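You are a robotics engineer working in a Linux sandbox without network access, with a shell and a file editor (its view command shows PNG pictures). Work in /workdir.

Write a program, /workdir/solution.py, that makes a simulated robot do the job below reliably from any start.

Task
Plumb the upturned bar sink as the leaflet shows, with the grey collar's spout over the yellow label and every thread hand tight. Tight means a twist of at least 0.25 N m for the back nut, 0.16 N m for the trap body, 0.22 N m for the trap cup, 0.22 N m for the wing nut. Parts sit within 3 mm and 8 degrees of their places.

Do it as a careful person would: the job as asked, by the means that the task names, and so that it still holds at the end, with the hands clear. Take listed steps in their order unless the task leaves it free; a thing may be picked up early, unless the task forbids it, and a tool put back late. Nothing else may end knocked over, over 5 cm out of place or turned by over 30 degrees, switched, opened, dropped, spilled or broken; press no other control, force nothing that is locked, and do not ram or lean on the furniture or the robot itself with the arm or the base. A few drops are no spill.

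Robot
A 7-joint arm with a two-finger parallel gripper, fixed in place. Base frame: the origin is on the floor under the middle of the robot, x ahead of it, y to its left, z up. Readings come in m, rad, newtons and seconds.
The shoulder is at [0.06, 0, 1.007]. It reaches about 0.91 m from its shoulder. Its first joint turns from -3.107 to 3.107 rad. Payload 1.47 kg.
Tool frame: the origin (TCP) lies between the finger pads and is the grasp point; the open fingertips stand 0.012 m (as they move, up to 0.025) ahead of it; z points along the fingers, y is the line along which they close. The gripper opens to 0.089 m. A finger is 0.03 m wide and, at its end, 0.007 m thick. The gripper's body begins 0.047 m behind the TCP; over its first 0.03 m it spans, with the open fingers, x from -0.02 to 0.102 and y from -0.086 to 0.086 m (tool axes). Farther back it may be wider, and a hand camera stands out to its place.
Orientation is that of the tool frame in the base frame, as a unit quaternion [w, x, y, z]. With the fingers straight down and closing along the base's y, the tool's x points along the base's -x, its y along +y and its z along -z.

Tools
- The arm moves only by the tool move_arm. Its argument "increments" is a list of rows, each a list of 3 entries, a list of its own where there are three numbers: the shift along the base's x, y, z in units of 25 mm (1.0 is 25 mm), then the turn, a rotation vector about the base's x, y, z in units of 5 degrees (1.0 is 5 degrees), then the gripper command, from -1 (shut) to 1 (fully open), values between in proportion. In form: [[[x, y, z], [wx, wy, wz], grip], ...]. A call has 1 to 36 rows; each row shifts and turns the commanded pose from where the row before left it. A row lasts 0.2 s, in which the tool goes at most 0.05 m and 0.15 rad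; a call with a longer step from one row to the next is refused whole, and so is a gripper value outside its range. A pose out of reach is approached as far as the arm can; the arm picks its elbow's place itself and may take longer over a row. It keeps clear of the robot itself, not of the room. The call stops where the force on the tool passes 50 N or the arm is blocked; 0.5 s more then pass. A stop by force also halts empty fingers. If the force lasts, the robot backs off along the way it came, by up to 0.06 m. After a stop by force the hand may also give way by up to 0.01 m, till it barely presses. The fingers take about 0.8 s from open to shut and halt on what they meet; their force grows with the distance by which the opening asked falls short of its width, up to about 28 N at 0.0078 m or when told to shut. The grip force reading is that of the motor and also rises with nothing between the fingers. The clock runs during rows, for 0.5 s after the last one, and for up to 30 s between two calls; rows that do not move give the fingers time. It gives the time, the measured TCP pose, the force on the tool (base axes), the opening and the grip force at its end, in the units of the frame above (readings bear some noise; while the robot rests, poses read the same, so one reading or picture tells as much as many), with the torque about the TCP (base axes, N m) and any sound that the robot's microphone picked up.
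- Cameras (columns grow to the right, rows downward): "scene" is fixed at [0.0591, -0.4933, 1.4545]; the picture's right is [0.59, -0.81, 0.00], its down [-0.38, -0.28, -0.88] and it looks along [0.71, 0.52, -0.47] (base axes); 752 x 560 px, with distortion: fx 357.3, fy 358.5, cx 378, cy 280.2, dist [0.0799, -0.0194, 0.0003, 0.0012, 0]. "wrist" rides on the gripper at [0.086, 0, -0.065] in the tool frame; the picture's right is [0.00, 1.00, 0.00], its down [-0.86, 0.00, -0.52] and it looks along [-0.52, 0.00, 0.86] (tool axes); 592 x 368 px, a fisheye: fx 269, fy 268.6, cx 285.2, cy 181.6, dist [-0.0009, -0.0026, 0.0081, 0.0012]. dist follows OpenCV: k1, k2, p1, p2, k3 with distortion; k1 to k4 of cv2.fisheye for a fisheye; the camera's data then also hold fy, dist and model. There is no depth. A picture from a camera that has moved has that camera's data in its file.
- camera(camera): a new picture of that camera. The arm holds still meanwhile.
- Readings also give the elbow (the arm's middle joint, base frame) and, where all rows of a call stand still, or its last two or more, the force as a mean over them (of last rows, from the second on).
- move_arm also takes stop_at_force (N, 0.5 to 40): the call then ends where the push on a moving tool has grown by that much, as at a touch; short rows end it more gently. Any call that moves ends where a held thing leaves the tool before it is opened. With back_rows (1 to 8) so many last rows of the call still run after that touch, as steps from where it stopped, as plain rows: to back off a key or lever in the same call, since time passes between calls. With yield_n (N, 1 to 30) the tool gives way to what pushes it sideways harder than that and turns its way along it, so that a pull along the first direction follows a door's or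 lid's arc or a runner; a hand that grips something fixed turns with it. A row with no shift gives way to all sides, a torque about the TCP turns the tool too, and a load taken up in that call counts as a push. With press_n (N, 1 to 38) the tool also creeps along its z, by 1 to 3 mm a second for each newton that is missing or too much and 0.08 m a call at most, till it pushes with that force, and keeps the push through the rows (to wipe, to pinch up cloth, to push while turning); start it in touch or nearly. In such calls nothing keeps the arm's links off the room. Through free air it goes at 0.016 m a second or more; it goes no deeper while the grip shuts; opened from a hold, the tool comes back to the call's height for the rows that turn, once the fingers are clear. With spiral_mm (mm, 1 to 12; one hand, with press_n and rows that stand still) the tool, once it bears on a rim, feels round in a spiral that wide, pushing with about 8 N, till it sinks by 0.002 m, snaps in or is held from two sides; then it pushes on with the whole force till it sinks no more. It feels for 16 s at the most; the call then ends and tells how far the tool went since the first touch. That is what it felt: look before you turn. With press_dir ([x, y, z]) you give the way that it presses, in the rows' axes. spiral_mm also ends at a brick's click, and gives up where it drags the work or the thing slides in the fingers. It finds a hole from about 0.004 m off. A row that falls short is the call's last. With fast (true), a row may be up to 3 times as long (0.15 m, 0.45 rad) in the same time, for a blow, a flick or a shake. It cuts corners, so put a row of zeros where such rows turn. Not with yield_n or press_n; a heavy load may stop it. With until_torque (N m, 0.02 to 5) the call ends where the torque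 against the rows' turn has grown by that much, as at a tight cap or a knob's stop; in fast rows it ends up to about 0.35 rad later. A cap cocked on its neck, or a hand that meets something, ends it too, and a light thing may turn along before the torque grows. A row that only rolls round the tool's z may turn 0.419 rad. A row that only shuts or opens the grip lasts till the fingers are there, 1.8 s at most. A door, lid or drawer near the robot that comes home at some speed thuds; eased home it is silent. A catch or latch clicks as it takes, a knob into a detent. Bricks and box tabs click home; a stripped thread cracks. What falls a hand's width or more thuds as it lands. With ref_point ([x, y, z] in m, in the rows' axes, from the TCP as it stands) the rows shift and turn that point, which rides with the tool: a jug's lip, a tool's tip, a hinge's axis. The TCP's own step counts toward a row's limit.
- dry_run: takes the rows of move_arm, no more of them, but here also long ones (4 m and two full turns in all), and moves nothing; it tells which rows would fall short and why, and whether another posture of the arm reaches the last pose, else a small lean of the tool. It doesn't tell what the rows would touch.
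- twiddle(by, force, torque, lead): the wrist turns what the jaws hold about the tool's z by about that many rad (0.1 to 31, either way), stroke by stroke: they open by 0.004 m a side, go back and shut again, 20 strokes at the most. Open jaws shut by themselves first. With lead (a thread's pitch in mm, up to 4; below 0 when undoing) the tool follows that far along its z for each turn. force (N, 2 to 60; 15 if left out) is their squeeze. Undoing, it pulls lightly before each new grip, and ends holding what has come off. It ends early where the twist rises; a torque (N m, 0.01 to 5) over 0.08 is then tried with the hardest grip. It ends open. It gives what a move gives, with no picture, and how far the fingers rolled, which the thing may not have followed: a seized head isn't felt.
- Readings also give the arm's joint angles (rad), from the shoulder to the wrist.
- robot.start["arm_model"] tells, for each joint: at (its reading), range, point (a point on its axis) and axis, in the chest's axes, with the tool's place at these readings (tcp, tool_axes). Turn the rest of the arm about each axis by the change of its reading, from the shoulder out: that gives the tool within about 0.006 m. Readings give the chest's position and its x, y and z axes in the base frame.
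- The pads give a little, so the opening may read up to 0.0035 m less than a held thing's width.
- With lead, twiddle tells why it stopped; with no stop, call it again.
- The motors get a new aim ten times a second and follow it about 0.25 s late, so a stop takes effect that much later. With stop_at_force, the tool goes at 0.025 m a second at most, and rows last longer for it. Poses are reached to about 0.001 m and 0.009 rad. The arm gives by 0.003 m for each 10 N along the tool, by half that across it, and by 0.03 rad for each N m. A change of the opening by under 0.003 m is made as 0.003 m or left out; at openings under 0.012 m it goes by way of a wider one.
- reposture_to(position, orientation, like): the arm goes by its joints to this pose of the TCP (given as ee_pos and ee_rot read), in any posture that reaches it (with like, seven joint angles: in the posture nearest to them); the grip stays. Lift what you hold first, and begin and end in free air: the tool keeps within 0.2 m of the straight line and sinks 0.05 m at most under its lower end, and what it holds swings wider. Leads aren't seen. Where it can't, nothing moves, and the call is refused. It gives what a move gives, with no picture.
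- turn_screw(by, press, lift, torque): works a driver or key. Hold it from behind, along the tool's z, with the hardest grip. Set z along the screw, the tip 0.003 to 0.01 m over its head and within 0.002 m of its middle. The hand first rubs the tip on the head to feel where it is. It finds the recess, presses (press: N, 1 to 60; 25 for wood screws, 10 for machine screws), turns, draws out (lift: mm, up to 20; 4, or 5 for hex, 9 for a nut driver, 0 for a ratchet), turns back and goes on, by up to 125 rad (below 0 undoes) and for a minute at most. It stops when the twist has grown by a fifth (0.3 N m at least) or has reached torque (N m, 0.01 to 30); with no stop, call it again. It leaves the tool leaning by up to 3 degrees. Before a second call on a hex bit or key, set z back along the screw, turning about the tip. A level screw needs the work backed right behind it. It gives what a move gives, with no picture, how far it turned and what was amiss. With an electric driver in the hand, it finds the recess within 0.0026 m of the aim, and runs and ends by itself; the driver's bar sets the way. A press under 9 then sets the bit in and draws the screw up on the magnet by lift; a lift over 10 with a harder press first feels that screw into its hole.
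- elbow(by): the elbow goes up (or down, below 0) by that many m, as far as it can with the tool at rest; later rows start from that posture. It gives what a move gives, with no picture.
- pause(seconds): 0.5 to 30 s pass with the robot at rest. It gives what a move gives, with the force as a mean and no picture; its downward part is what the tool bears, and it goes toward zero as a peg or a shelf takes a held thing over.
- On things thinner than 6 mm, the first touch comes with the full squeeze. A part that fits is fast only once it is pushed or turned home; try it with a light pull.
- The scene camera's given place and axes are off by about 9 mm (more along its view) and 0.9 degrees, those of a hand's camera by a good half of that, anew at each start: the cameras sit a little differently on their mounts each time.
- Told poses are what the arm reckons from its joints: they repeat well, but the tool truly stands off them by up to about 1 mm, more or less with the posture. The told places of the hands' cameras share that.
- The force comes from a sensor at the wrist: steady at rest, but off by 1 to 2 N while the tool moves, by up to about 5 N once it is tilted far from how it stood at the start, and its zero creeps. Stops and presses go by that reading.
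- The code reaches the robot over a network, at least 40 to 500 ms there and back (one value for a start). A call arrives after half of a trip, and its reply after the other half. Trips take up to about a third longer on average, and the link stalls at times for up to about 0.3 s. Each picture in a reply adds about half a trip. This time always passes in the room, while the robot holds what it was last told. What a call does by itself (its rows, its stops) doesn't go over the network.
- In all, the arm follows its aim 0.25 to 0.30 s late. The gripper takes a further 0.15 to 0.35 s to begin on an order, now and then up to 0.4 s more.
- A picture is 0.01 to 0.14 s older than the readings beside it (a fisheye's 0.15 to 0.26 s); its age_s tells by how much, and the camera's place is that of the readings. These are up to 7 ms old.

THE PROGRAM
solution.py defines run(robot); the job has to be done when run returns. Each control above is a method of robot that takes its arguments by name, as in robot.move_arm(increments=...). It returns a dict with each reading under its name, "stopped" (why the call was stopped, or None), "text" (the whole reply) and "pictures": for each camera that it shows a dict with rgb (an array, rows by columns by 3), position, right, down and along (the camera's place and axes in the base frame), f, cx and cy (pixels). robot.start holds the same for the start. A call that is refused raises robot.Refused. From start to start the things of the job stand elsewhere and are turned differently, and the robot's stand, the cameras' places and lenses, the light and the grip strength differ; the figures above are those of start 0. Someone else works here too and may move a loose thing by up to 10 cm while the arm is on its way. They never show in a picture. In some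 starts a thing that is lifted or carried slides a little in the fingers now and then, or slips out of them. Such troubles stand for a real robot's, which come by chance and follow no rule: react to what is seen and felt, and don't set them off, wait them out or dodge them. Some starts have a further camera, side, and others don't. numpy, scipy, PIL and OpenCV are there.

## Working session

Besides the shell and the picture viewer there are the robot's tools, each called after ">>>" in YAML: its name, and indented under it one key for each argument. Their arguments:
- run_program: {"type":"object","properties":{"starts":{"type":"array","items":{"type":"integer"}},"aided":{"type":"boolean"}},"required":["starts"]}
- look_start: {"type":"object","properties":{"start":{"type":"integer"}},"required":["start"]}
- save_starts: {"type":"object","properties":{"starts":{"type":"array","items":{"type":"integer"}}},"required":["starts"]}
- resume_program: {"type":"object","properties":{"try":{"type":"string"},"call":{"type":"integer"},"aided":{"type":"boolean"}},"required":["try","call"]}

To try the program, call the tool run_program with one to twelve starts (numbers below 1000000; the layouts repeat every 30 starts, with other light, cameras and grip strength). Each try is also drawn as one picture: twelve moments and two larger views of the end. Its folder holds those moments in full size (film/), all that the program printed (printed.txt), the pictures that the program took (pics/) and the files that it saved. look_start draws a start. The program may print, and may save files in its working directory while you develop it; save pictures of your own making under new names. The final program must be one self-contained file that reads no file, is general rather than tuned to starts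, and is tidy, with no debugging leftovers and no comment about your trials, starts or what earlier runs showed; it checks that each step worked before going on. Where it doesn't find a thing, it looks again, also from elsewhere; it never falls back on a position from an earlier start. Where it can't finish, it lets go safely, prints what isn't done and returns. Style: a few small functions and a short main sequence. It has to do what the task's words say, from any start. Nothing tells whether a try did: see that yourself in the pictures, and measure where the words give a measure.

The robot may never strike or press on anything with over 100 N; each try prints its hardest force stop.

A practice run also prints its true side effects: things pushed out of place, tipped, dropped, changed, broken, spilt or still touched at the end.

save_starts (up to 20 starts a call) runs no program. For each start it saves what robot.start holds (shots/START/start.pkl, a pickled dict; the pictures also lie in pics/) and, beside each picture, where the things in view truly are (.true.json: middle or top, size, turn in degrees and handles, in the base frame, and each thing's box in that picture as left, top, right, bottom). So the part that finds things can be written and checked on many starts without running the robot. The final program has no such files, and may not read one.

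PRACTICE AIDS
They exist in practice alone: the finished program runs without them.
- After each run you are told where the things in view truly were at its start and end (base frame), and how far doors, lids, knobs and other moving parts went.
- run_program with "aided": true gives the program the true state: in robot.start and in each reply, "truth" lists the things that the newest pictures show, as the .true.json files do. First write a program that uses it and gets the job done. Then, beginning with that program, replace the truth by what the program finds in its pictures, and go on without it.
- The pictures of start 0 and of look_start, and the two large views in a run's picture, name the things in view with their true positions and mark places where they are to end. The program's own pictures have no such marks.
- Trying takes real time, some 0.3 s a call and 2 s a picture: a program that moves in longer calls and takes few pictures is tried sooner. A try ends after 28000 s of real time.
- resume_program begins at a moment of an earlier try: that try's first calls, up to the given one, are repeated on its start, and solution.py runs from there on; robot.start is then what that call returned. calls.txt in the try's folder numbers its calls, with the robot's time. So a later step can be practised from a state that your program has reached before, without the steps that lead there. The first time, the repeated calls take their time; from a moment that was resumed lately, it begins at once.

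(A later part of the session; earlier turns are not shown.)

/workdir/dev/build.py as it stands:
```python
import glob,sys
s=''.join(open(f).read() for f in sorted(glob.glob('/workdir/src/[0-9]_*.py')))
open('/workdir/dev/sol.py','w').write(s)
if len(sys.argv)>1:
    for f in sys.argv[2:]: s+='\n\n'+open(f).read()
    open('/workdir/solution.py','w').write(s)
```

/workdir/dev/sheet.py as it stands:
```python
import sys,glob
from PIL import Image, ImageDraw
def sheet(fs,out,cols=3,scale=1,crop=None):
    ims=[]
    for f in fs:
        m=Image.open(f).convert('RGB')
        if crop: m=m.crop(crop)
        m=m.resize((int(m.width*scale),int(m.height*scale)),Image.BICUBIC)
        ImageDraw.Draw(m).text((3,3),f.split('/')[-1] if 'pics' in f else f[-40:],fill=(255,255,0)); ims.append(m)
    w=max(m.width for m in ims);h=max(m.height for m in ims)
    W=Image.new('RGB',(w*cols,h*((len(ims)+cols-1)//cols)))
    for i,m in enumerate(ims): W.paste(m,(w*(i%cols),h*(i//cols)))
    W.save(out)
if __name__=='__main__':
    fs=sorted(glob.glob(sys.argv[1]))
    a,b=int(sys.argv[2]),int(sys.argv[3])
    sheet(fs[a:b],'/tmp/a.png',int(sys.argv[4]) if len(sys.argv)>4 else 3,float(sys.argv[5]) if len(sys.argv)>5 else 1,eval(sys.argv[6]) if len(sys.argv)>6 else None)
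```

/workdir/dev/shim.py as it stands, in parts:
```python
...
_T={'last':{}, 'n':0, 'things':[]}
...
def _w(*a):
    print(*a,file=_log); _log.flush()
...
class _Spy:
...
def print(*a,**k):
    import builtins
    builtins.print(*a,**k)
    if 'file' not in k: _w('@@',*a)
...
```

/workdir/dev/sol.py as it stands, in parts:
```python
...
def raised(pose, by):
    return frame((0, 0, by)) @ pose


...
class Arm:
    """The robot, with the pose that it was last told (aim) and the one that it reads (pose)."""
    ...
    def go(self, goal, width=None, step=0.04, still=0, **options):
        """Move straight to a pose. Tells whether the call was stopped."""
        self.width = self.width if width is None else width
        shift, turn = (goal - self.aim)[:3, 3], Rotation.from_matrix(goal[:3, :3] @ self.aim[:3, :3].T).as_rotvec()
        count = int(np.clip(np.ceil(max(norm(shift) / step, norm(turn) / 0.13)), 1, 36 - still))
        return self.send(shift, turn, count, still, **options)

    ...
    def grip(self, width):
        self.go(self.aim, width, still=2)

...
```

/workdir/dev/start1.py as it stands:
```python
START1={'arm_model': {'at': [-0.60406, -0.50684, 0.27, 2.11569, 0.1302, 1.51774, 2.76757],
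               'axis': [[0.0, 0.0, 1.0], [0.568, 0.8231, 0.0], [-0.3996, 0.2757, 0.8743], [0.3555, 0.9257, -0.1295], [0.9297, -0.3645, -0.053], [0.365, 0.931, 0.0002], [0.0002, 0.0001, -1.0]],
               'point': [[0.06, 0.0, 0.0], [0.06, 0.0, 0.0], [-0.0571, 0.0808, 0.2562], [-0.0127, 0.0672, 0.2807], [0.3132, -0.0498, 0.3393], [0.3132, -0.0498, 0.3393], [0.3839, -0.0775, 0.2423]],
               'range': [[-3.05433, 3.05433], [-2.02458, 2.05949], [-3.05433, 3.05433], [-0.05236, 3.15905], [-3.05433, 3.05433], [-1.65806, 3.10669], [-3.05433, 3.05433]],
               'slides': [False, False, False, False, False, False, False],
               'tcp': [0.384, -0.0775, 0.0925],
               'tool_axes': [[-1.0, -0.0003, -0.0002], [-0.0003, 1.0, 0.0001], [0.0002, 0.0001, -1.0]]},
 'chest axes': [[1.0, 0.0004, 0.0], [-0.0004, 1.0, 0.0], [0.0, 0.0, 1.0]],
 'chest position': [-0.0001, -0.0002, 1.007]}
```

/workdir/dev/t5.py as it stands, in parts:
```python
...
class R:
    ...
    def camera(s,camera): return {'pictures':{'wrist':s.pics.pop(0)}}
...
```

```bash
cd /workdir; for s in 61 68 80; do echo == $s; grep -A22 '## hold lower black' runs/029_start$s/log.txt | grep -v '^@@' | cut -c1-170 | head -18; done; ls runs/029_start61/pics | tail -6;  ls runs/029_start68/pics | tail -4
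```

```text
== 61
## hold lower black gasket  at [0.4327 0.2471 0.9409] yaw -56.6 ERR [0.7 0.1 0.4] 91.4 tilt 0
236 386.7 line_up mov [0.4739, 0.2728, 0.9441] y0.58 t0 j-0.02 F[-0.4, 0.3, 0.0] T0.02 o0.0388 g1.8 
237 387.7 line_up mov [0.4732, 0.2728, 0.9253] y0.58 t0 j-0.02 F[-0.4, 0.9, -0.4] T0.01 o0.0388 g1.8 
238 389.0 slip_over mov [0.473, 0.2729, 0.9191] y0.58 t0 j-0.02 F[-1.0, 0.6, 0.7] T0.02 o0.0388 g2.4 
239 390.7 slip_over mov [0.4733, 0.2728, 0.9181] y0.58 t0 j-0.02 F[-0.8, 0.8, -0.5] T0.02 o0.044 g0.0 
240 392.4 slip_over mov [0.4733, 0.2728, 0.9182] y0.58 t0 j-0.02 F[-0.7, 0.6, -0.6] T0.02 o0.0512 g1.2 
241 393.7 slip_over mov [0.4733, 0.2726, 0.9171] y0.58 t0 j-0.02 F[-0.6, 0.4, -0.6] T0.02 o0.0572 g8.1 
242 395.5 slip_over mov [0.4734, 0.2727, 0.9162] y0.58 t0 j-0.02 F[-0.9, 0.4, -0.3] T0.02 o0.058 g0.2 
243 397.3 slip_over mov [0.4734, 0.2726, 0.9153] y0.58 t0 j-0.02 F[-0.7, 0.4, -0.2] T0.01 o0.064 g0.1 
244 398.9 let_go>grip mov [0.4734, 0.2726, 0.9153] y0.58 t0 j-0.02 F[-0.8, 0.5, -0.3] T0.01 o0.068 g0.0 
245 400.0 push_home mov [0.4735, 0.2726, 0.9305] y0.58 t0 j-0.02 F[-0.5, 0.4, -0.3] T0.02 o0.068 g0.2 
246 401.7 push_home>grip mov [0.4737, 0.2726, 0.9309] y0.58 t0 j-0.02 F[-0.4, 0.4, -0.4] T0.01 o0.0508 g0.0 
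247 404.8 push_home>feel mov [0.4753, 0.2736, 0.9176] y0.59 t1 j-0.01 F[-0.3, 0.3, 4.9] T-0.03 o0.0512 g17.3 STOP stopped in row 12: the force on the tool changed by as m
## push lower black gasket over=49.86
248 406.3 push_home>feel mov [0.4734, 0.2723, 0.9091] y0.59 t0 j-0.00 F[-0.2, 0.8, 0.2] T0.01 o0.058 g17.5 STOP stopped in row 3: the held thing left the tool; the comman
## push lower black gasket over=42.57
249 407.5 push_home mov [0.4736, 0.2735, 0.9307] y0.58 t0 j0.01 F[-0.2, 0.6, -0.3] T0.01 o0.0508 g0.1 STOP stopped in row 2: the held thing left the tool; the commanded p
250 408.6  mov [0.4735, 0.2732, 0.9957] y0.58 t0 j0.01 F[-0.5, 0.7, -0.4] T0.01 o0.0504 g0.1 
== 68
## hold lower black gasket  at [0.4386 0.0616 0.9409] yaw -97.7 ERR [ 1.6  0.6 -0.6] 72.3 tilt 0
219 332.8 line_up mov [0.4878, 0.071, 0.9427] y0.16 t0 j0.00 F[-0.1, -0.3, 0.0] T0.0 o0.0391 g2.2 
220 333.8 line_up mov [0.488, 0.0711, 0.9238] y0.16 t0 j0.00 F[-0.2, -0.1, 0.1] T0.0 o0.0391 g2.1 
221 334.8 line_up>settle mov [0.4879, 0.0711, 0.9251] y0.16 t0 j0.00 F[-0.2, 0.1, 0.0] T0.0 o0.0391 g2.0 
222 335.8 line_up>settle mov [0.4877, 0.07, 0.924] y0.16 t0 j0.00 F[-0.3, 0.0, 0.1] T0.0 o0.0391 g1.9 
223 336.8 line_up>settle mov [0.4881, 0.0712, 0.925] y0.16 t0 j0.00 F[-0.1, -0.1, -0.1] T0.0 o0.0391 g1.9 
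224 337.8 line_up>settle mov [0.4875, 0.0703, 0.9239] y0.16 t0 j0.00 F[-0.1, 0.0, 0.1] T0.01 o0.0391 g2.1 
225 339.0 slip_over mov [0.4878, 0.0707, 0.9191] y0.16 t0 j0.00 F[-1.1, 0.3, 3.4] T0.0 o0.0391 g2.5 
226 340.6 slip_over mov [0.4877, 0.0705, 0.917] y0.16 t0 j0.00 F[-0.2, -0.2, 0.1] T0.01 o0.0444 g1.0 
227 342.2 slip_over mov [0.4875, 0.0707, 0.916] y0.16 t0 j0.00 F[-0.2, -0.2, 0.1] T0.0 o0.0508 g0.5 
228 343.4 slip_over mov [0.4877, 0.0707, 0.9149] y0.16 t0 j0.00 F[-0.2, -0.1, 0.2] T0.0 o0.0577 g8.1 
229 345.1 slip_over mov [0.4877, 0.0705, 0.914] y0.16 t0 j-0.00 F[0.1, -0.1, 0.2] T0.0 o0.058 g0.2 
230 346.3 slip_over mov [0.4879, 0.0705, 0.9127] y0.16 t0 j-0.00 F[0.0, -0.2, 0.2] T0.0 o0.0641 g0.2 
231 347.7 let_go>grip mov [0.4879, 0.0705, 0.9128] y0.16 t0 j-0.00 F[-0.1, -0.2, 0.1] T0.0 o0.0679 g0.0 
232 348.7 push_home mov [0.4878, 0.0705, 0.9305] y0.16 t0 j0.00 F[-0.1, -0.1, 0.0] T-0.01 o0.0679 g0.2 
233 350.3 push_home>grip mov [0.4878, 0.0705, 0.9305] y0.16 t0 j-0.00 F[-0.1, -0.2, 0.0] T-0.01 o0.0508 g0.0 
234 353.4 push_home>feel mov [0.4907, 0.0713, 0.9155] y0.16 t1 j-0.00 F[-1.5, -0.4, 3.5] T0.0 o0.0548 g9.5 STOP stopped in row 12: the force on the tool changed by as muc
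## push lower black gasket over=48.37
== 80
## hold lower black gasket  at [0.4715 0.2154 0.9405] yaw -62.4 ERR [1.5 0.4 0. ] 88.6 tilt 0
273 467.8 line_up mov [0.5162, 0.2396, 0.9426] y0.48 t0 j-0.01 F[0.7, -0.2, -0.1] T0.01 o0.0391 g2.0 
274 469.1 line_up mov [0.516, 0.2391, 0.9239] y0.48 t0 j-0.02 F[0.6, -0.4, -0.3] T0.01 o0.0389 g2.3 
275 470.3 line_up>settle mov [0.5161, 0.2395, 0.9246] y0.48 t0 j-0.02 F[0.8, -0.1, -0.4] T0.01 o0.0391 g1.7 
276 471.7 slip_over mov [0.5166, 0.24, 0.9192] y0.48 t0 j-0.02 F[0.6, 0.3, 1.3] T-0.01 o0.0391 g2.8 
277 473.4 slip_over mov [0.5164, 0.2397, 0.9178] y0.48 t0 j-0.02 F[0.9, -0.2, -0.3] T0.01 o0.0449 g1.0 
278 475.2 slip_over mov [0.5168, 0.2396, 0.9168] y0.48 t0 j-0.02 F[0.8, -0.4, -0.3] T0.01 o0.0499 g0.2 
279 477.5 slip_over mov [0.5167, 0.2393, 0.9157] y0.48 t0 j-0.02 F[0.6, -0.3, -0.4] T0.02 o0.0571 g8.9 
280 479.5 slip_over mov [0.5167, 0.2393, 0.9158] y0.48 t0 j-0.02 F[0.7, -0.1, -0.3] T0.02 o0.0583 g0.2 
281 481.4 slip_over mov [0.5165, 0.2394, 0.9137] y0.48 t0 j-0.02 F[0.7, 0.0, -0.2] T0.02 o0.0643 g0.0 
282 482.9 let_go>grip mov [0.5165, 0.2394, 0.9137] y0.48 t0 j-0.02 F[0.8, 0.1, -0.2] T0.02 o0.0684 g0.1 
283 484.1 push_home mov [0.5155, 0.2395, 0.932] y0.48 t0 j-0.01 F[0.6, -0.2, -0.3] T0.01 o0.0684 g0.1 
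284 485.9 push_home>grip mov [0.5154, 0.2394, 0.9316] y0.48 t0 j-0.01 F[0.6, -0.1, -0.2] T0.01 o0.0516 g0.1 
285 492.7 push_home>feel mov [0.5159, 0.2396, 0.8679] y0.48 t0 j-0.02 F[-7.5, -4.9, 18.8] T0.03 o0.0512 g9.3 
## push lower black gasket over=0.16
286 494.6 push_home mov [0.5153, 0.2393, 0.9316] y0.49 t0 j-0.02 F[0.5, -0.1, -0.3] T0.0 o0.0512 g0.0 
287 note camera
## fitted lower black gasket  bar sink [0.511, 0.205, 0.818] -97.0 0 | black gasket [0.464, 0.503, 0.758] -89.0 0 | black gasket [0.515, 0.24, 0.842] -148.0 0
253_wrist.json
253_wrist.png
259_wrist.json
259_wrist.png
272_wrist.json
272_wrist.png
246_wrist.json
246_wrist.png
254_wrist.json
254_wrist.png
```

```bash
cd /workdir; python3 - <<'E'
import sys,glob; sys.path.insert(0,'dev')
from sheet import sheet
fs=[]
for s in (61,68):
    fs+=sorted(glob.glob(f'runs/029_start{s}/pics/*wrist.png'))[-2:]+sorted(glob.glob(f'runs/029_start{s}/film/*'))[-1:]
print(fs); sheet(fs,'/tmp/a.png',3)
E
```

```text
['runs/029_start61/pics/259_wrist.png', 'runs/029_start61/pics/272_wrist.png', 'runs/029_start61/film/11_409s.png', 'runs/029_start68/pics/246_wrist.png', 'runs/029_start68/pics/254_wrist.png', 'runs/029_start68/film/11_362s.png']
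```

View /tmp/a.png

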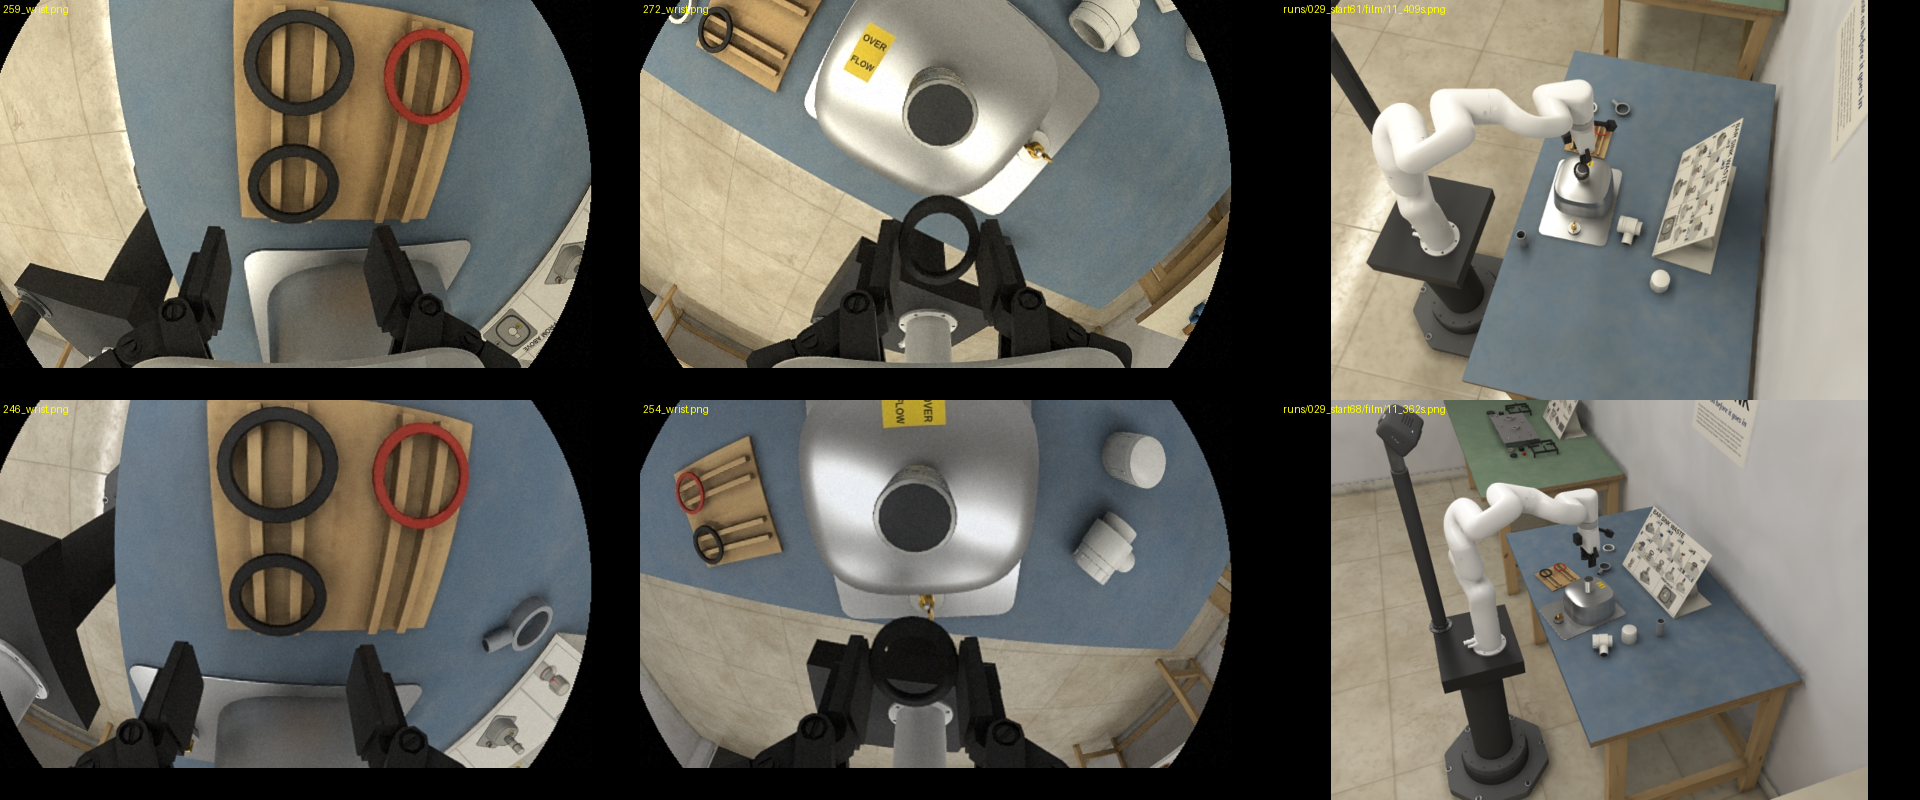

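```bash
cd /workdir; for r in 012 013 014 015; do echo == $r; cut -c1-150 runs/${r}_start1/printed.txt | grep -v '^fly\|0.4, 0.461, 0.758' | head -26; done; python3 dev/sheet.py 'runs/012_start1/pics/*wrist.png' 1 13 4 1.5 '(130,140,450,368)'
```

```text
== 012
grip t=13.4 p=[0.4026, 0.5378, 0.7758] yaw=1.554 F=[0.3, -0.2, 0.6] T=[0.02, 0.04, 0.0] o=0.0552 g=0.9 j7=-0.36  mean force: [0.1, -0.08, 0.16]
grip t=16.0 p=[0.4023, 0.5375, 0.7746] yaw=1.554 F=[0.1, 0.0, 0.0] T=[-0.01, 0.01, 0.0] o=0.0532 g=1.1 j7=-0.36  mean force: [0.11, -0.02, 0.36]
grip t=18.2 p=[0.4023, 0.5376, 0.7748] yaw=1.554 F=[0.1, -0.1, 0.1] T=[0.02, 0.0, 0.0] o=0.0496 g=1.4 j7=-0.36  mean force: [0.06, -0.02, 0.1]
grip t=20.2 p=[0.4025, 0.5376, 0.7753] yaw=1.554 F=[0.2, 0.4, 1.1] T=[-0.02, 0.01, 0.01] o=0.0408 g=2.3 j7=-0.36  mean force: [0.05, 0.0, 0.86]
grip t=22.4 p=[0.4024, 0.5376, 0.7755] yaw=1.554 F=[0.3, 0.2, -0.1] T=[0.1, -0.02, 0.03] o=0.0296 g=27.3 j7=-0.36  mean force: [0.17, 0.09, 0.82]
grip t=24.7 p=[0.4025, 0.5377, 0.7755] yaw=1.554 F=[0.2, 0.0, 0.1] T=[0.01, 0.03, 0.0] o=0.0684 g=0.1 j7=-0.36  mean force: [0.15, -0.03, -0.04]
grip t=26.7 p=[0.4025, 0.5377, 0.7755] yaw=1.554 F=[0.3, 0.1, -0.1] T=[-0.03, 0.05, 0.01] o=0.054 g=0.9 j7=-0.36  mean force: [0.18, -0.02, 0.02]
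up t=28.1 p=[0.4022, 0.5376, 0.8002] yaw=1.554 F=[0.3, 0.2, -0.2] T=[-0.03, 0.05, 0.0] o=0.054 g=0.6 j7=-0.367 
   TRUTH black gasket [0.402, 0.537, 0.778] -91.0 0 [0.058, 0.058, 0.005]
   TRUTH black gasket [0.401, 0.461, 0.758] -91.0 0 [0.058, 0.058, 0.005]
   TRUTH black gasket [0.402, 0.537, 0.758] -91.0 0 [0.058, 0.058, 0.005]
   TRUTH black gasket [0.401, 0.461, 0.758] -91.0 0 [0.058, 0.058, 0.005]
down t=42.4 p=[0.4725, 0.2733, 0.8623] yaw=0.797 F=[0.0, 0.2, 0.5] T=[-0.04, 0.01, 0.0] o=0.0536 g=0.1 j7=-0.166 stopped in row 32: the force on the t
   TRUTH black gasket [0.402, 0.537, 0.758] -91.0 0 [0.058, 0.058, 0.005]
   TRUTH black gasket [0.401, 0.461, 0.758] -91.0 0 [0.058, 0.058, 0.005]
grip t=44.4 p=[0.4724, 0.2733, 0.8623] yaw=0.797 F=[-0.2, 0.3, -0.2] T=[-0.04, -0.03, 0.01] o=0.0684 g=0.0 j7=-0.166  mean force: [0.09, 0.16, 0.04]
   TRUTH bar sink [0.474, 0.238, 0.818] -89.0 0 [0.3, 0.23, 0.156]
   TRUTH black gasket [0.402, 0.537, 0.758] -91.0 0 [0.058, 0.058, 0.005]
   TRUTH black gasket [0.401, 0.461, 0.758] -91.0 0 [0.058, 0.058, 0.005]
== 013
grip t=11.4 p=[0.4022, 0.5377, 0.7763] yaw=1.554 F=[0.1, 0.3, 0.2] T=[-0.03, 0.0, 0.0] o=0.0484 g=1.3 j7=-0.36  mean force: [-0.1, 0.04, 0.3]
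up t=13.1 p=[0.4019, 0.537, 0.7999] yaw=1.554 F=[0.2, 0.0, -0.4] T=[0.0, 0.03, 0.0] o=0.0484 g=0.8 j7=-0.367 
   TRUTH black gasket [0.402, 0.536, 0.782] -91.0 0 [0.058, 0.058, 0.005]
   TRUTH black gasket [0.472, 0.273, 0.907] -135.0 0 [0.058, 0.058, 0.005]
down t=22.0 p=[0.4721, 0.2727, 0.916] yaw=0.799 F=[-0.7, 0.6, 0.7] T=[0.04, 0.06, 0.01] o=0.0488 g=2.1 j7=-0.187 
   TRUTH black gasket [0.472, 0.272, 0.898] -134.0 1 [0.058, 0.058, 0.005]
grip t=24.0 p=[0.4724, 0.2726, 0.9162] yaw=0.799 F=[0.1, 0.0, -0.2] T=[0.01, 0.01, 0.0] o=0.0624 g=0.2 j7=-0.187  mean force: [-0.06, 0.03, -0.03]
   TRUTH black gasket [0.472, 0.273, 0.89] -134.0 24 [0.058, 0.058, 0.005]
   TRUTH black gasket [0.472, 0.273, 0.89] -134.0 24 [0.058, 0.058, 0.005]
push t=28.6 p=[0.4731, 0.2728, 0.9218] yaw=0.801 F=[0.4, -0.1, -0.1] T=[0.0, 0.07, 0.0] o=0.0484 g=0.1 j7=-0.19 stopped in row 5: the force on the too
   TRUTH black gasket [0.473, 0.273, 0.894] -134.0 3 [0.058, 0.058, 0.005]
   TRUTH bar sink [0.474, 0.238, 0.818] -89.0 0 [0.3, 0.23, 0.156]
   TRUTH black gasket [0.473, 0.273, 0.894] -134.0 3 [0.058, 0.058, 0.005]
grip t=37.2 p=[0.4002, 0.4619, 0.7765] yaw=1.554 F=[0.2, 0.0, -0.2] T=[0.0, 0.02, 0.0] o=0.0488 g=0.4 j7=-0.417  mean force: [0.11, 0.01, -0.16]
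up t=38.8 p=[0.4, 0.4613, 0.7998] yaw=1.554 F=[0.0, 0.0, 0.0] T=[-0.01, 0.01, 0.0] o=0.0488 g=0.1 j7=-0.429 
   TRUTH black gasket [0.473, 0.273, 0.894] -134.0 3 [0.058, 0.058, 0.005]
   TRUTH black gasket [0.4, 0.46, 0.782] -91.0 0 [0.058, 0.058, 0.005]
   TRUTH black gasket [0.473, 0.273, 0.894] -134.0 3 [0.058, 0.058, 0.005]
   TRUTH black gasket [0.401, 0.462, 0.758] -91.0 0 [0.058, 0.058, 0.005]
down t=45.6 p=[0.4751, 0.2734, 0.9191] yaw=0.795 F=[-0.7, -0.9, 5.1] T=[-0.12, -0.04, -0.03] o=0.0488 g=1.2 j7=-0.176 
   TRUTH black gasket [0.473, 0.273, 0.894] -134.0 2 [0.058, 0.058, 0.005]
   TRUTH black gasket [0.401, 0.462, 0.758] -91.0 0 [0.058, 0.058, 0.005]
grip t=48.0 p=[0.4747, 0.2737, 0.9193] yaw=0.795 F=[0.2, 0.4, 0.1] T=[-0.06, 0.02, 0.0] o=0.0624 g=0.0 j7=-0.175  mean force: [0.09, 0.2, 0.23]
   TRUTH black gasket [0.473, 0.273, 0.894] -134.0 2 [0.058, 0.058, 0.005]
   TRUTH black gasket [0.401, 0.462, 0.758] -91.0 0 [0.058, 0.058, 0.005]
   TRUTH black gasket [0.473, 0.273, 0.894] -134.0 2 [0.058, 0.058, 0.005]
== 014
above t=40.0 p=[0.4724, 0.2731, 0.9245] yaw=1.554 F=[0.1, 0.0, 0.1] T=[0.01, 0.02, 0.0] o=0.0516 g=0.0 j7=-0.925  mean force: [-0.25, -0.24, 0.32]
push 5 t=42.4 p=[0.4726, 0.2727, 0.9066] yaw=1.554 F=[-0.2, -0.3, 0.6] T=[-0.02, 0.06, 0.01] o=0.0516 g=0.4 j7=-0.918 stopped in row 8: the force on t
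   TRUTH black gasket [0.469, 0.258, 0.891] -157.0 37 [0.058, 0.058, 0.005]
   TRUTH black gasket [0.433, 0.422, 0.753] -103.0 21 [0.058, 0.058, 0.005]
push 10 t=44.4 p=[0.4716, 0.274, 0.902] yaw=1.554 F=[-2.8, -0.4, 1.3] T=[0.03, 0.1, -0.01] o=0.052 g=1.3 j7=-0.913 stopped in row 5: the force on the 
   TRUTH black gasket [0.469, 0.258, 0.891] -157.0 37 [0.058, 0.058, 0.005]
   TRUTH black gasket [0.433, 0.422, 0.753] -103.0 21 [0.058, 0.058, 0.005]
push 15 t=47.8 p=[0.4711, 0.2731, 0.869] yaw=1.554 F=[-4.5, 0.5, 2.7] T=[-0.04, 0.05, -0.05] o=0.0524 g=2.8 j7=-0.892 
   TRUTH black gasket [0.469, 0.258, 0.891] -157.0 38 [0.058, 0.058, 0.005]
   TRUTH black gasket [0.433, 0.422, 0.753] -103.0 21 [0.058, 0.058, 0.005]
push 25 t=49.1 p=[0.4711, 0.273, 0.8689] yaw=1.554 F=[-4.0, 0.3, 2.7] T=[-0.02, 0.09, -0.05] o=0.0524 g=1.9 j7=-0.892  mean force: [-4.16, 0.42, 2.61]
   TRUTH black gasket [0.469, 0.258, 0.891] -157.0 38 [0.058, 0.058, 0.005]
   TRUTH black gasket [0.433, 0.422, 0.753] -103.0 21 [0.058, 0.058, 0.005]
   TRUTH bar sink [0.474, 0.225, 0.818] -89.0 0 [0.3, 0.23, 0.156]
   TRUTH black gasket [0.468, 0.257, 0.89] -161.0 46 [0.058, 0.058, 0.005]
   TRUTH black gasket [0.433, 0.422, 0.753] -103.0 21 [0.058, 0.058, 0.005]
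== 015
above t=31.4 p=[0.4728, 0.2731, 0.9251] yaw=0.799 F=[0.1, -0.1, -0.1] T=[0.02, 0.01, 0.0] o=0.0512 g=0.0 j7=-0.19  mean force: [0.18, 0.03, 0.04]
push 5 t=33.4 p=[0.4734, 0.2732, 0.9186] yaw=0.799 F=[-0.6, 0.2, 1.2] T=[0.02, 0.02, 0.01] o=0.0512 g=0.0 j7=-0.187 stopped in row 5: the force on the
   TRUTH black gasket [0.473, 0.273, 0.893] -134.0 1 [0.058, 0.058, 0.005]
push 10 t=35.2 p=[0.474, 0.2728, 0.9178] yaw=0.797 F=[-0.9, 0.4, 1.6] T=[-0.07, -0.01, -0.02] o=0.0512 g=0.1 j7=-0.185 stopped in row 4: the force on 
   TRUTH black gasket [0.473, 0.273, 0.893] -134.0 1 [0.058, 0.058, 0.005]
push 15 t=37.4 p=[0.4734, 0.2728, 0.9142] yaw=0.797 F=[-0.4, 0.2, 0.1] T=[-0.03, -0.03, 0.0] o=0.0512 g=0.0 j7=-0.18 stopped in row 6: the force on th
   TRUTH black gasket [0.474, 0.273, 0.887] -134.0 3 [0.058, 0.058, 0.005]
push 25 t=41.7 p=[0.4742, 0.2724, 0.8806] yaw=0.797 F=[-5.4, -5.7, 18.4] T=[-0.22, 0.2, 0.0] o=0.0528 g=5.0 j7=-0.164 
   TRUTH black gasket [0.474, 0.273, 0.856] -134.0 4 [0.058, 0.058, 0.005]
   TRUTH bar sink [0.474, 0.238, 0.818] -89.0 0 [0.3, 0.23, 0.156]
   TRUTH black gasket [0.474, 0.273, 0.856] -134.0 3 [0.058, 0.058, 0.005]
```

View /tmp/a.png

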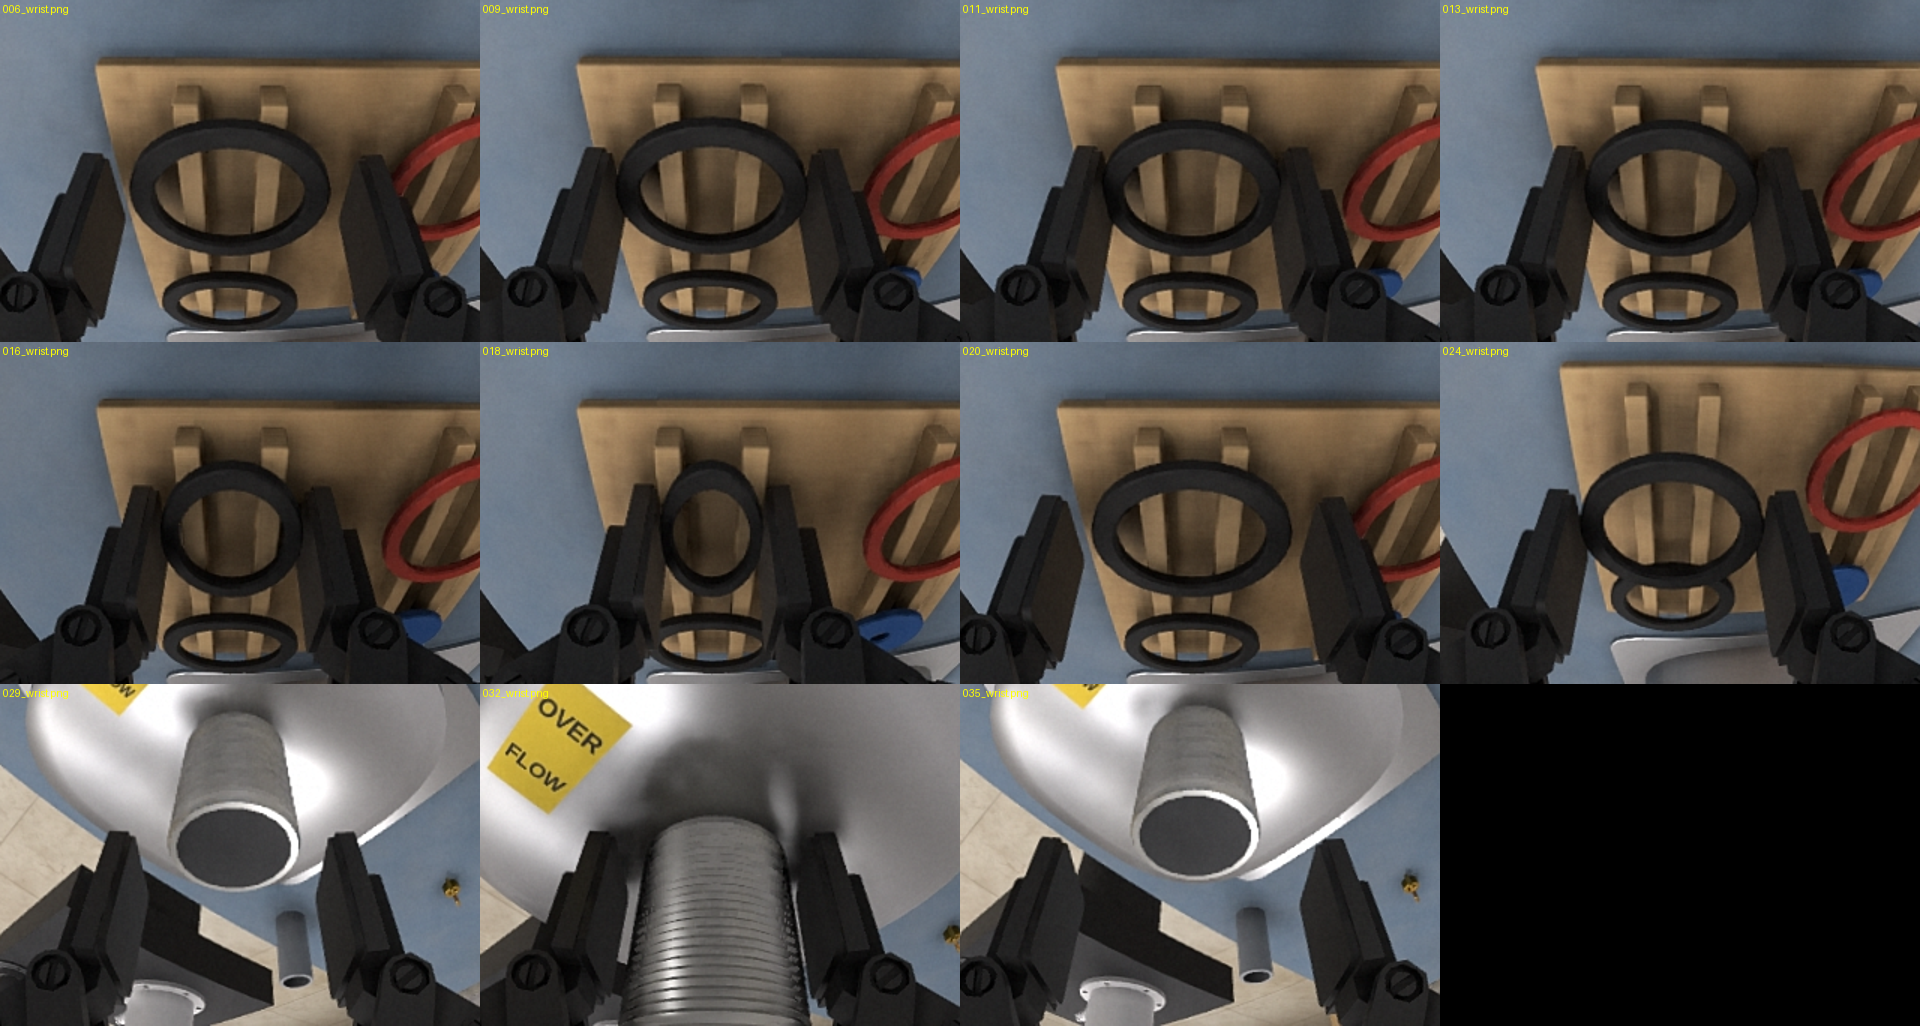

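```bash
cd /workdir; sed -n '239,243p' runs/029_start61/calls.txt; sed -n '227,229p' runs/029_start68/calls.txt; cat > dev/exp.py <<'E'
# experiment harness: appended after shim.py; defines X(robot) -> arm, and truth()
def X(robot,width):
    global _R
    robot.start.setdefault('arm_model',START1['arm_model'])
    _R=_Spy(robot); _T['aided']=True; arm=Arm(_R); arm.width=width; return arm
def truth(*names):
    for t in _R.camera(camera='wrist').get('truth',[]):
        if t['name'] in names: _w('   TRUTH',t['name'],t['centre'],t['yaw'],t['tilt'])
E
cat > /tmp/e.py <<'E'
def run(robot):
    arm=X(robot,0.054); truth('black gasket','bar sink')
    for i in range(6):
        arm.go(raised(arm.aim,-0.002),step=0.001,still=2); truth('black gasket')
    arm.grip(0.045); truth('black gasket')
    for i in range(6):
        arm.go(raised(arm.aim,-0.007),step=0.002,still=2); truth('black gasket')
    arm.grip(0.068); truth('black gasket','bar sink')
E
python3 dev/build.py x dev/shim.py dev/start1.py dev/exp.py /tmp/e.py
```

```text
239 390.7 s move_arm
240 392.4 s move_arm
241 393.7 s move_arm
242 395.5 s move_arm
243 397.3 s move_arm
227 342.2 s move_arm
228 343.4 s move_arm
229 345.1 s move_arm
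```

>>> resume_program:
  try: "runs/029_start61"
  call: 241
  aided: true

```text
start 61: the program ran to its end; ended at 424 s after 29 calls; force stops 0; side effects: none; picture: runs/030_start61/film.png
truly, at the start (base frame, m): bar sink middle [0.474, 0.238, 0.818], turned -89.0 degrees; black gasket middle [0.402, 0.537, 0.758], turned -91.0 degrees; overflow collar middle [0.52, 0.653, 0.749], turned -38.0 degrees; black gasket middle [0.4, 0.461, 0.758], turned -91.0 degrees; dip tube middle [0.329, 0.042, 0.777], turned -28.0 degrees; red seal middle [0.478, 0.535, 0.758], turned -91.0 degrees; blue washer middle [0.476, 0.459, 0.758], turned -91.0 degrees; clamp disc middle [0.608, -0.094, 0.744], turned -147.0 degrees; back nut middle [0.41, 0.627, 0.746], turned -99.0 degrees; trap body middle [0.653, 0.155, 0.765], turned -93.0 degrees; trap cup middle [0.782, 0.008, 0.768], turned 150.0 degrees; wing nut middle [0.479, -0.048, 0.75], turned 82.0 degrees; seal rest middle [0.439, 0.498, 0.748], turned -91.0 degrees
truly, at the end (base frame, m): bar sink middle [0.475, 0.239, 0.818], turned -89.0 degrees; black gasket middle [0.402, 0.537, 0.758], turned -91.0 degrees; overflow collar middle [0.52, 0.653, 0.749], turned -38.0 degrees; black gasket middle [0.474, 0.273, 0.89], turned -150.0 degrees; dip tube middle [0.329, 0.042, 0.777], turned -28.0 degrees; red seal middle [0.478, 0.535, 0.758], turned -91.0 degrees; clamp disc middle [0.476, 0.129, 0.752], turned 134.0 degrees; back nut middle [0.41, 0.627, 0.746], turned -99.0 degrees; trap body middle [0.653, 0.155, 0.765], turned -93.0 degrees; trap cup middle [0.782, 0.008, 0.768], turned 150.0 degrees; wing nut middle [0.476, 0.129, 0.767], turned -80.0 degrees; seal rest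 middle [0.439, 0.498, 0.748], turned -91.0 degrees; waste leaflet middle [0.858, 0.294, 0.873], turned -95.0 degrees
```

```bash
cd /workdir; d=$(ls -d runs/* | tail -1); echo $d; grep -v 'camera$\|0.758\]' $d/log.txt | cut -c1-150; python3 dev/sheet.py "$d/pics/*wrist.png" -14 99 5 1.2 '(130,110,450,368)'
```

```text
runs/030_start61
   TRUTH bar sink [0.475, 0.238, 0.818] -89.0 0
   TRUTH black gasket [0.472, 0.272, 0.897] -150.0 8
2 395.7  mov [0.4732, 0.2726, 0.9148] y0.58 t0 j-0.02 F[-0.7, 0.6, -0.5] T0.01 o0.058 g14.5 
   TRUTH black gasket [0.472, 0.272, 0.895] -150.0 8
4 397.6  mov [0.4739, 0.2731, 0.9136] y0.59 t0 j-0.00 F[0.6, 1.4, 0.8] T0.03 o0.058 g14.4 
   TRUTH black gasket [0.473, 0.273, 0.894] -150.0 9
6 399.6  mov [0.4739, 0.2731, 0.9118] y0.58 t0 j-0.00 F[2.3, 1.8, 1.4] T0.02 o0.058 g14.5 
   TRUTH black gasket [0.473, 0.273, 0.892] -150.0 13
8 401.5  mov [0.4742, 0.2731, 0.9105] y0.58 t0 j-0.00 F[1.7, 1.5, 2.7] T0.03 o0.058 g14.7 
   TRUTH black gasket [0.473, 0.273, 0.891] -150.0 17
10 403.4  mov [0.4744, 0.2731, 0.9099] y0.59 t0 j-0.00 F[0.9, 1.0, 5.1] T0.04 o0.058 g14.9 
   TRUTH black gasket [0.474, 0.273, 0.89] -150.0 18
12 405.4  mov [0.4744, 0.2731, 0.9099] y0.59 t0 j-0.01 F[-0.9, -0.1, 8.6] T0.04 o0.058 g14.7 
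   TRUTH black gasket [0.474, 0.273, 0.89] -150.0 18
14 407.3 grip mov [0.4743, 0.2731, 0.9099] y0.59 t1 j-0.00 F[-1.1, -0.3, 8.6] T0.03 o0.058 g27.1 
   TRUTH black gasket [0.474, 0.273, 0.89] -150.0 18
16 409.5  mov [0.4743, 0.2731, 0.9099] y0.59 t1 j-0.00 F[-7.1, -4.4, 22.3] T0.06 o0.058 g26.8 
   TRUTH black gasket [0.474, 0.273, 0.89] -150.0 18
18 411.6  mov [0.4756, 0.2739, 0.9049] y0.59 t1 j-0.00 F[-4.7, -3.4, 23.8] T0.08 o0.058 g26.9 
   TRUTH black gasket [0.474, 0.273, 0.89] -150.0 18
20 413.8  mov [0.4768, 0.2748, 0.8981] y0.59 t1 j-0.01 F[-3.7, -1.7, 23.9] T0.08 o0.0576 g26.4 
   TRUTH black gasket [0.474, 0.273, 0.89] -150.0 18
22 415.9  mov [0.4777, 0.2753, 0.8918] y0.59 t1 j-0.01 F[-2.2, -1.1, 23.7] T0.09 o0.0576 g26.0 
   TRUTH black gasket [0.474, 0.273, 0.89] -150.0 18
24 418.2  mov [0.4779, 0.2756, 0.8843] y0.59 t1 j-0.01 F[-1.0, 0.4, 23.6] T0.09 o0.0572 g25.1 
   TRUTH black gasket [0.474, 0.273, 0.89] -150.0 18
26 421.1  mov [0.4768, 0.275, 0.8689] y0.59 t1 j0.00 F[3.8, 1.2, 10.3] T0.11 o0.06 g18.2 
   TRUTH black gasket [0.474, 0.273, 0.89] -150.0 18
28 423.5 grip mov [0.4768, 0.2749, 0.8689] y0.59 t0 j-0.00 F[-0.3, 0.7, -0.2] T0.01 o0.0684 g0.1 
   TRUTH bar sink [0.475, 0.239, 0.818] -89.0 0
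   TRUTH black gasket [0.474, 0.273, 0.89] -150.0 18
```

```bash
cd /workdir; cut -c1-150 runs/019_start1/printed.txt | grep -v '^fly' | tail -8; python3 - <<'E'
import sys,glob; sys.path.insert(0,'dev')
from sheet import sheet
fs=sorted(glob.glob('runs/030_start61/pics/*wrist.png'))
fs=[fs[i] for i in (0,3,6,-1)]+sorted(glob.glob('runs/015_start1/pics/*wrist.png'))[-4:]
sheet(fs,'/tmp/a.png',4,1.9,(170,110,420,330))
E
```

```text
open t=127.9 p=[0.4732, 0.2724, 0.9152] yaw=-0.002 F=[0.1, 0.2, 0.1] T=[-0.03, 0.01, 0.0] o=0.058 g=0.0 j7=0.579  mean force: [0.06, 0.12, 0.07]
   TRUTH black gasket [0.474, 0.273, 0.842] -134.0 0 [0.058, 0.058, 0.005]
   TRUTH black gasket [0.473, 0.273, 0.894] -179.0 2 [0.058, 0.058, 0.005]
open t=129.5 p=[0.4733, 0.2725, 0.9134] yaw=-0.002 F=[0.1, 0.0, 0.1] T=[0.01, 0.0, 0.01] o=0.064 g=0.0 j7=0.579  mean force: [0.07, 0.05, 0.09]
   TRUTH black gasket [0.474, 0.273, 0.842] -134.0 0 [0.058, 0.058, 0.005]
   TRUTH black gasket [0.473, 0.273, 0.894] -179.0 2 [0.058, 0.058, 0.005]
   TRUTH black gasket [0.474, 0.273, 0.842] -134.0 0 [0.058, 0.058, 0.005]
   TRUTH black gasket [0.473, 0.273, 0.894] -179.0 2 [0.058, 0.058, 0.005]
```

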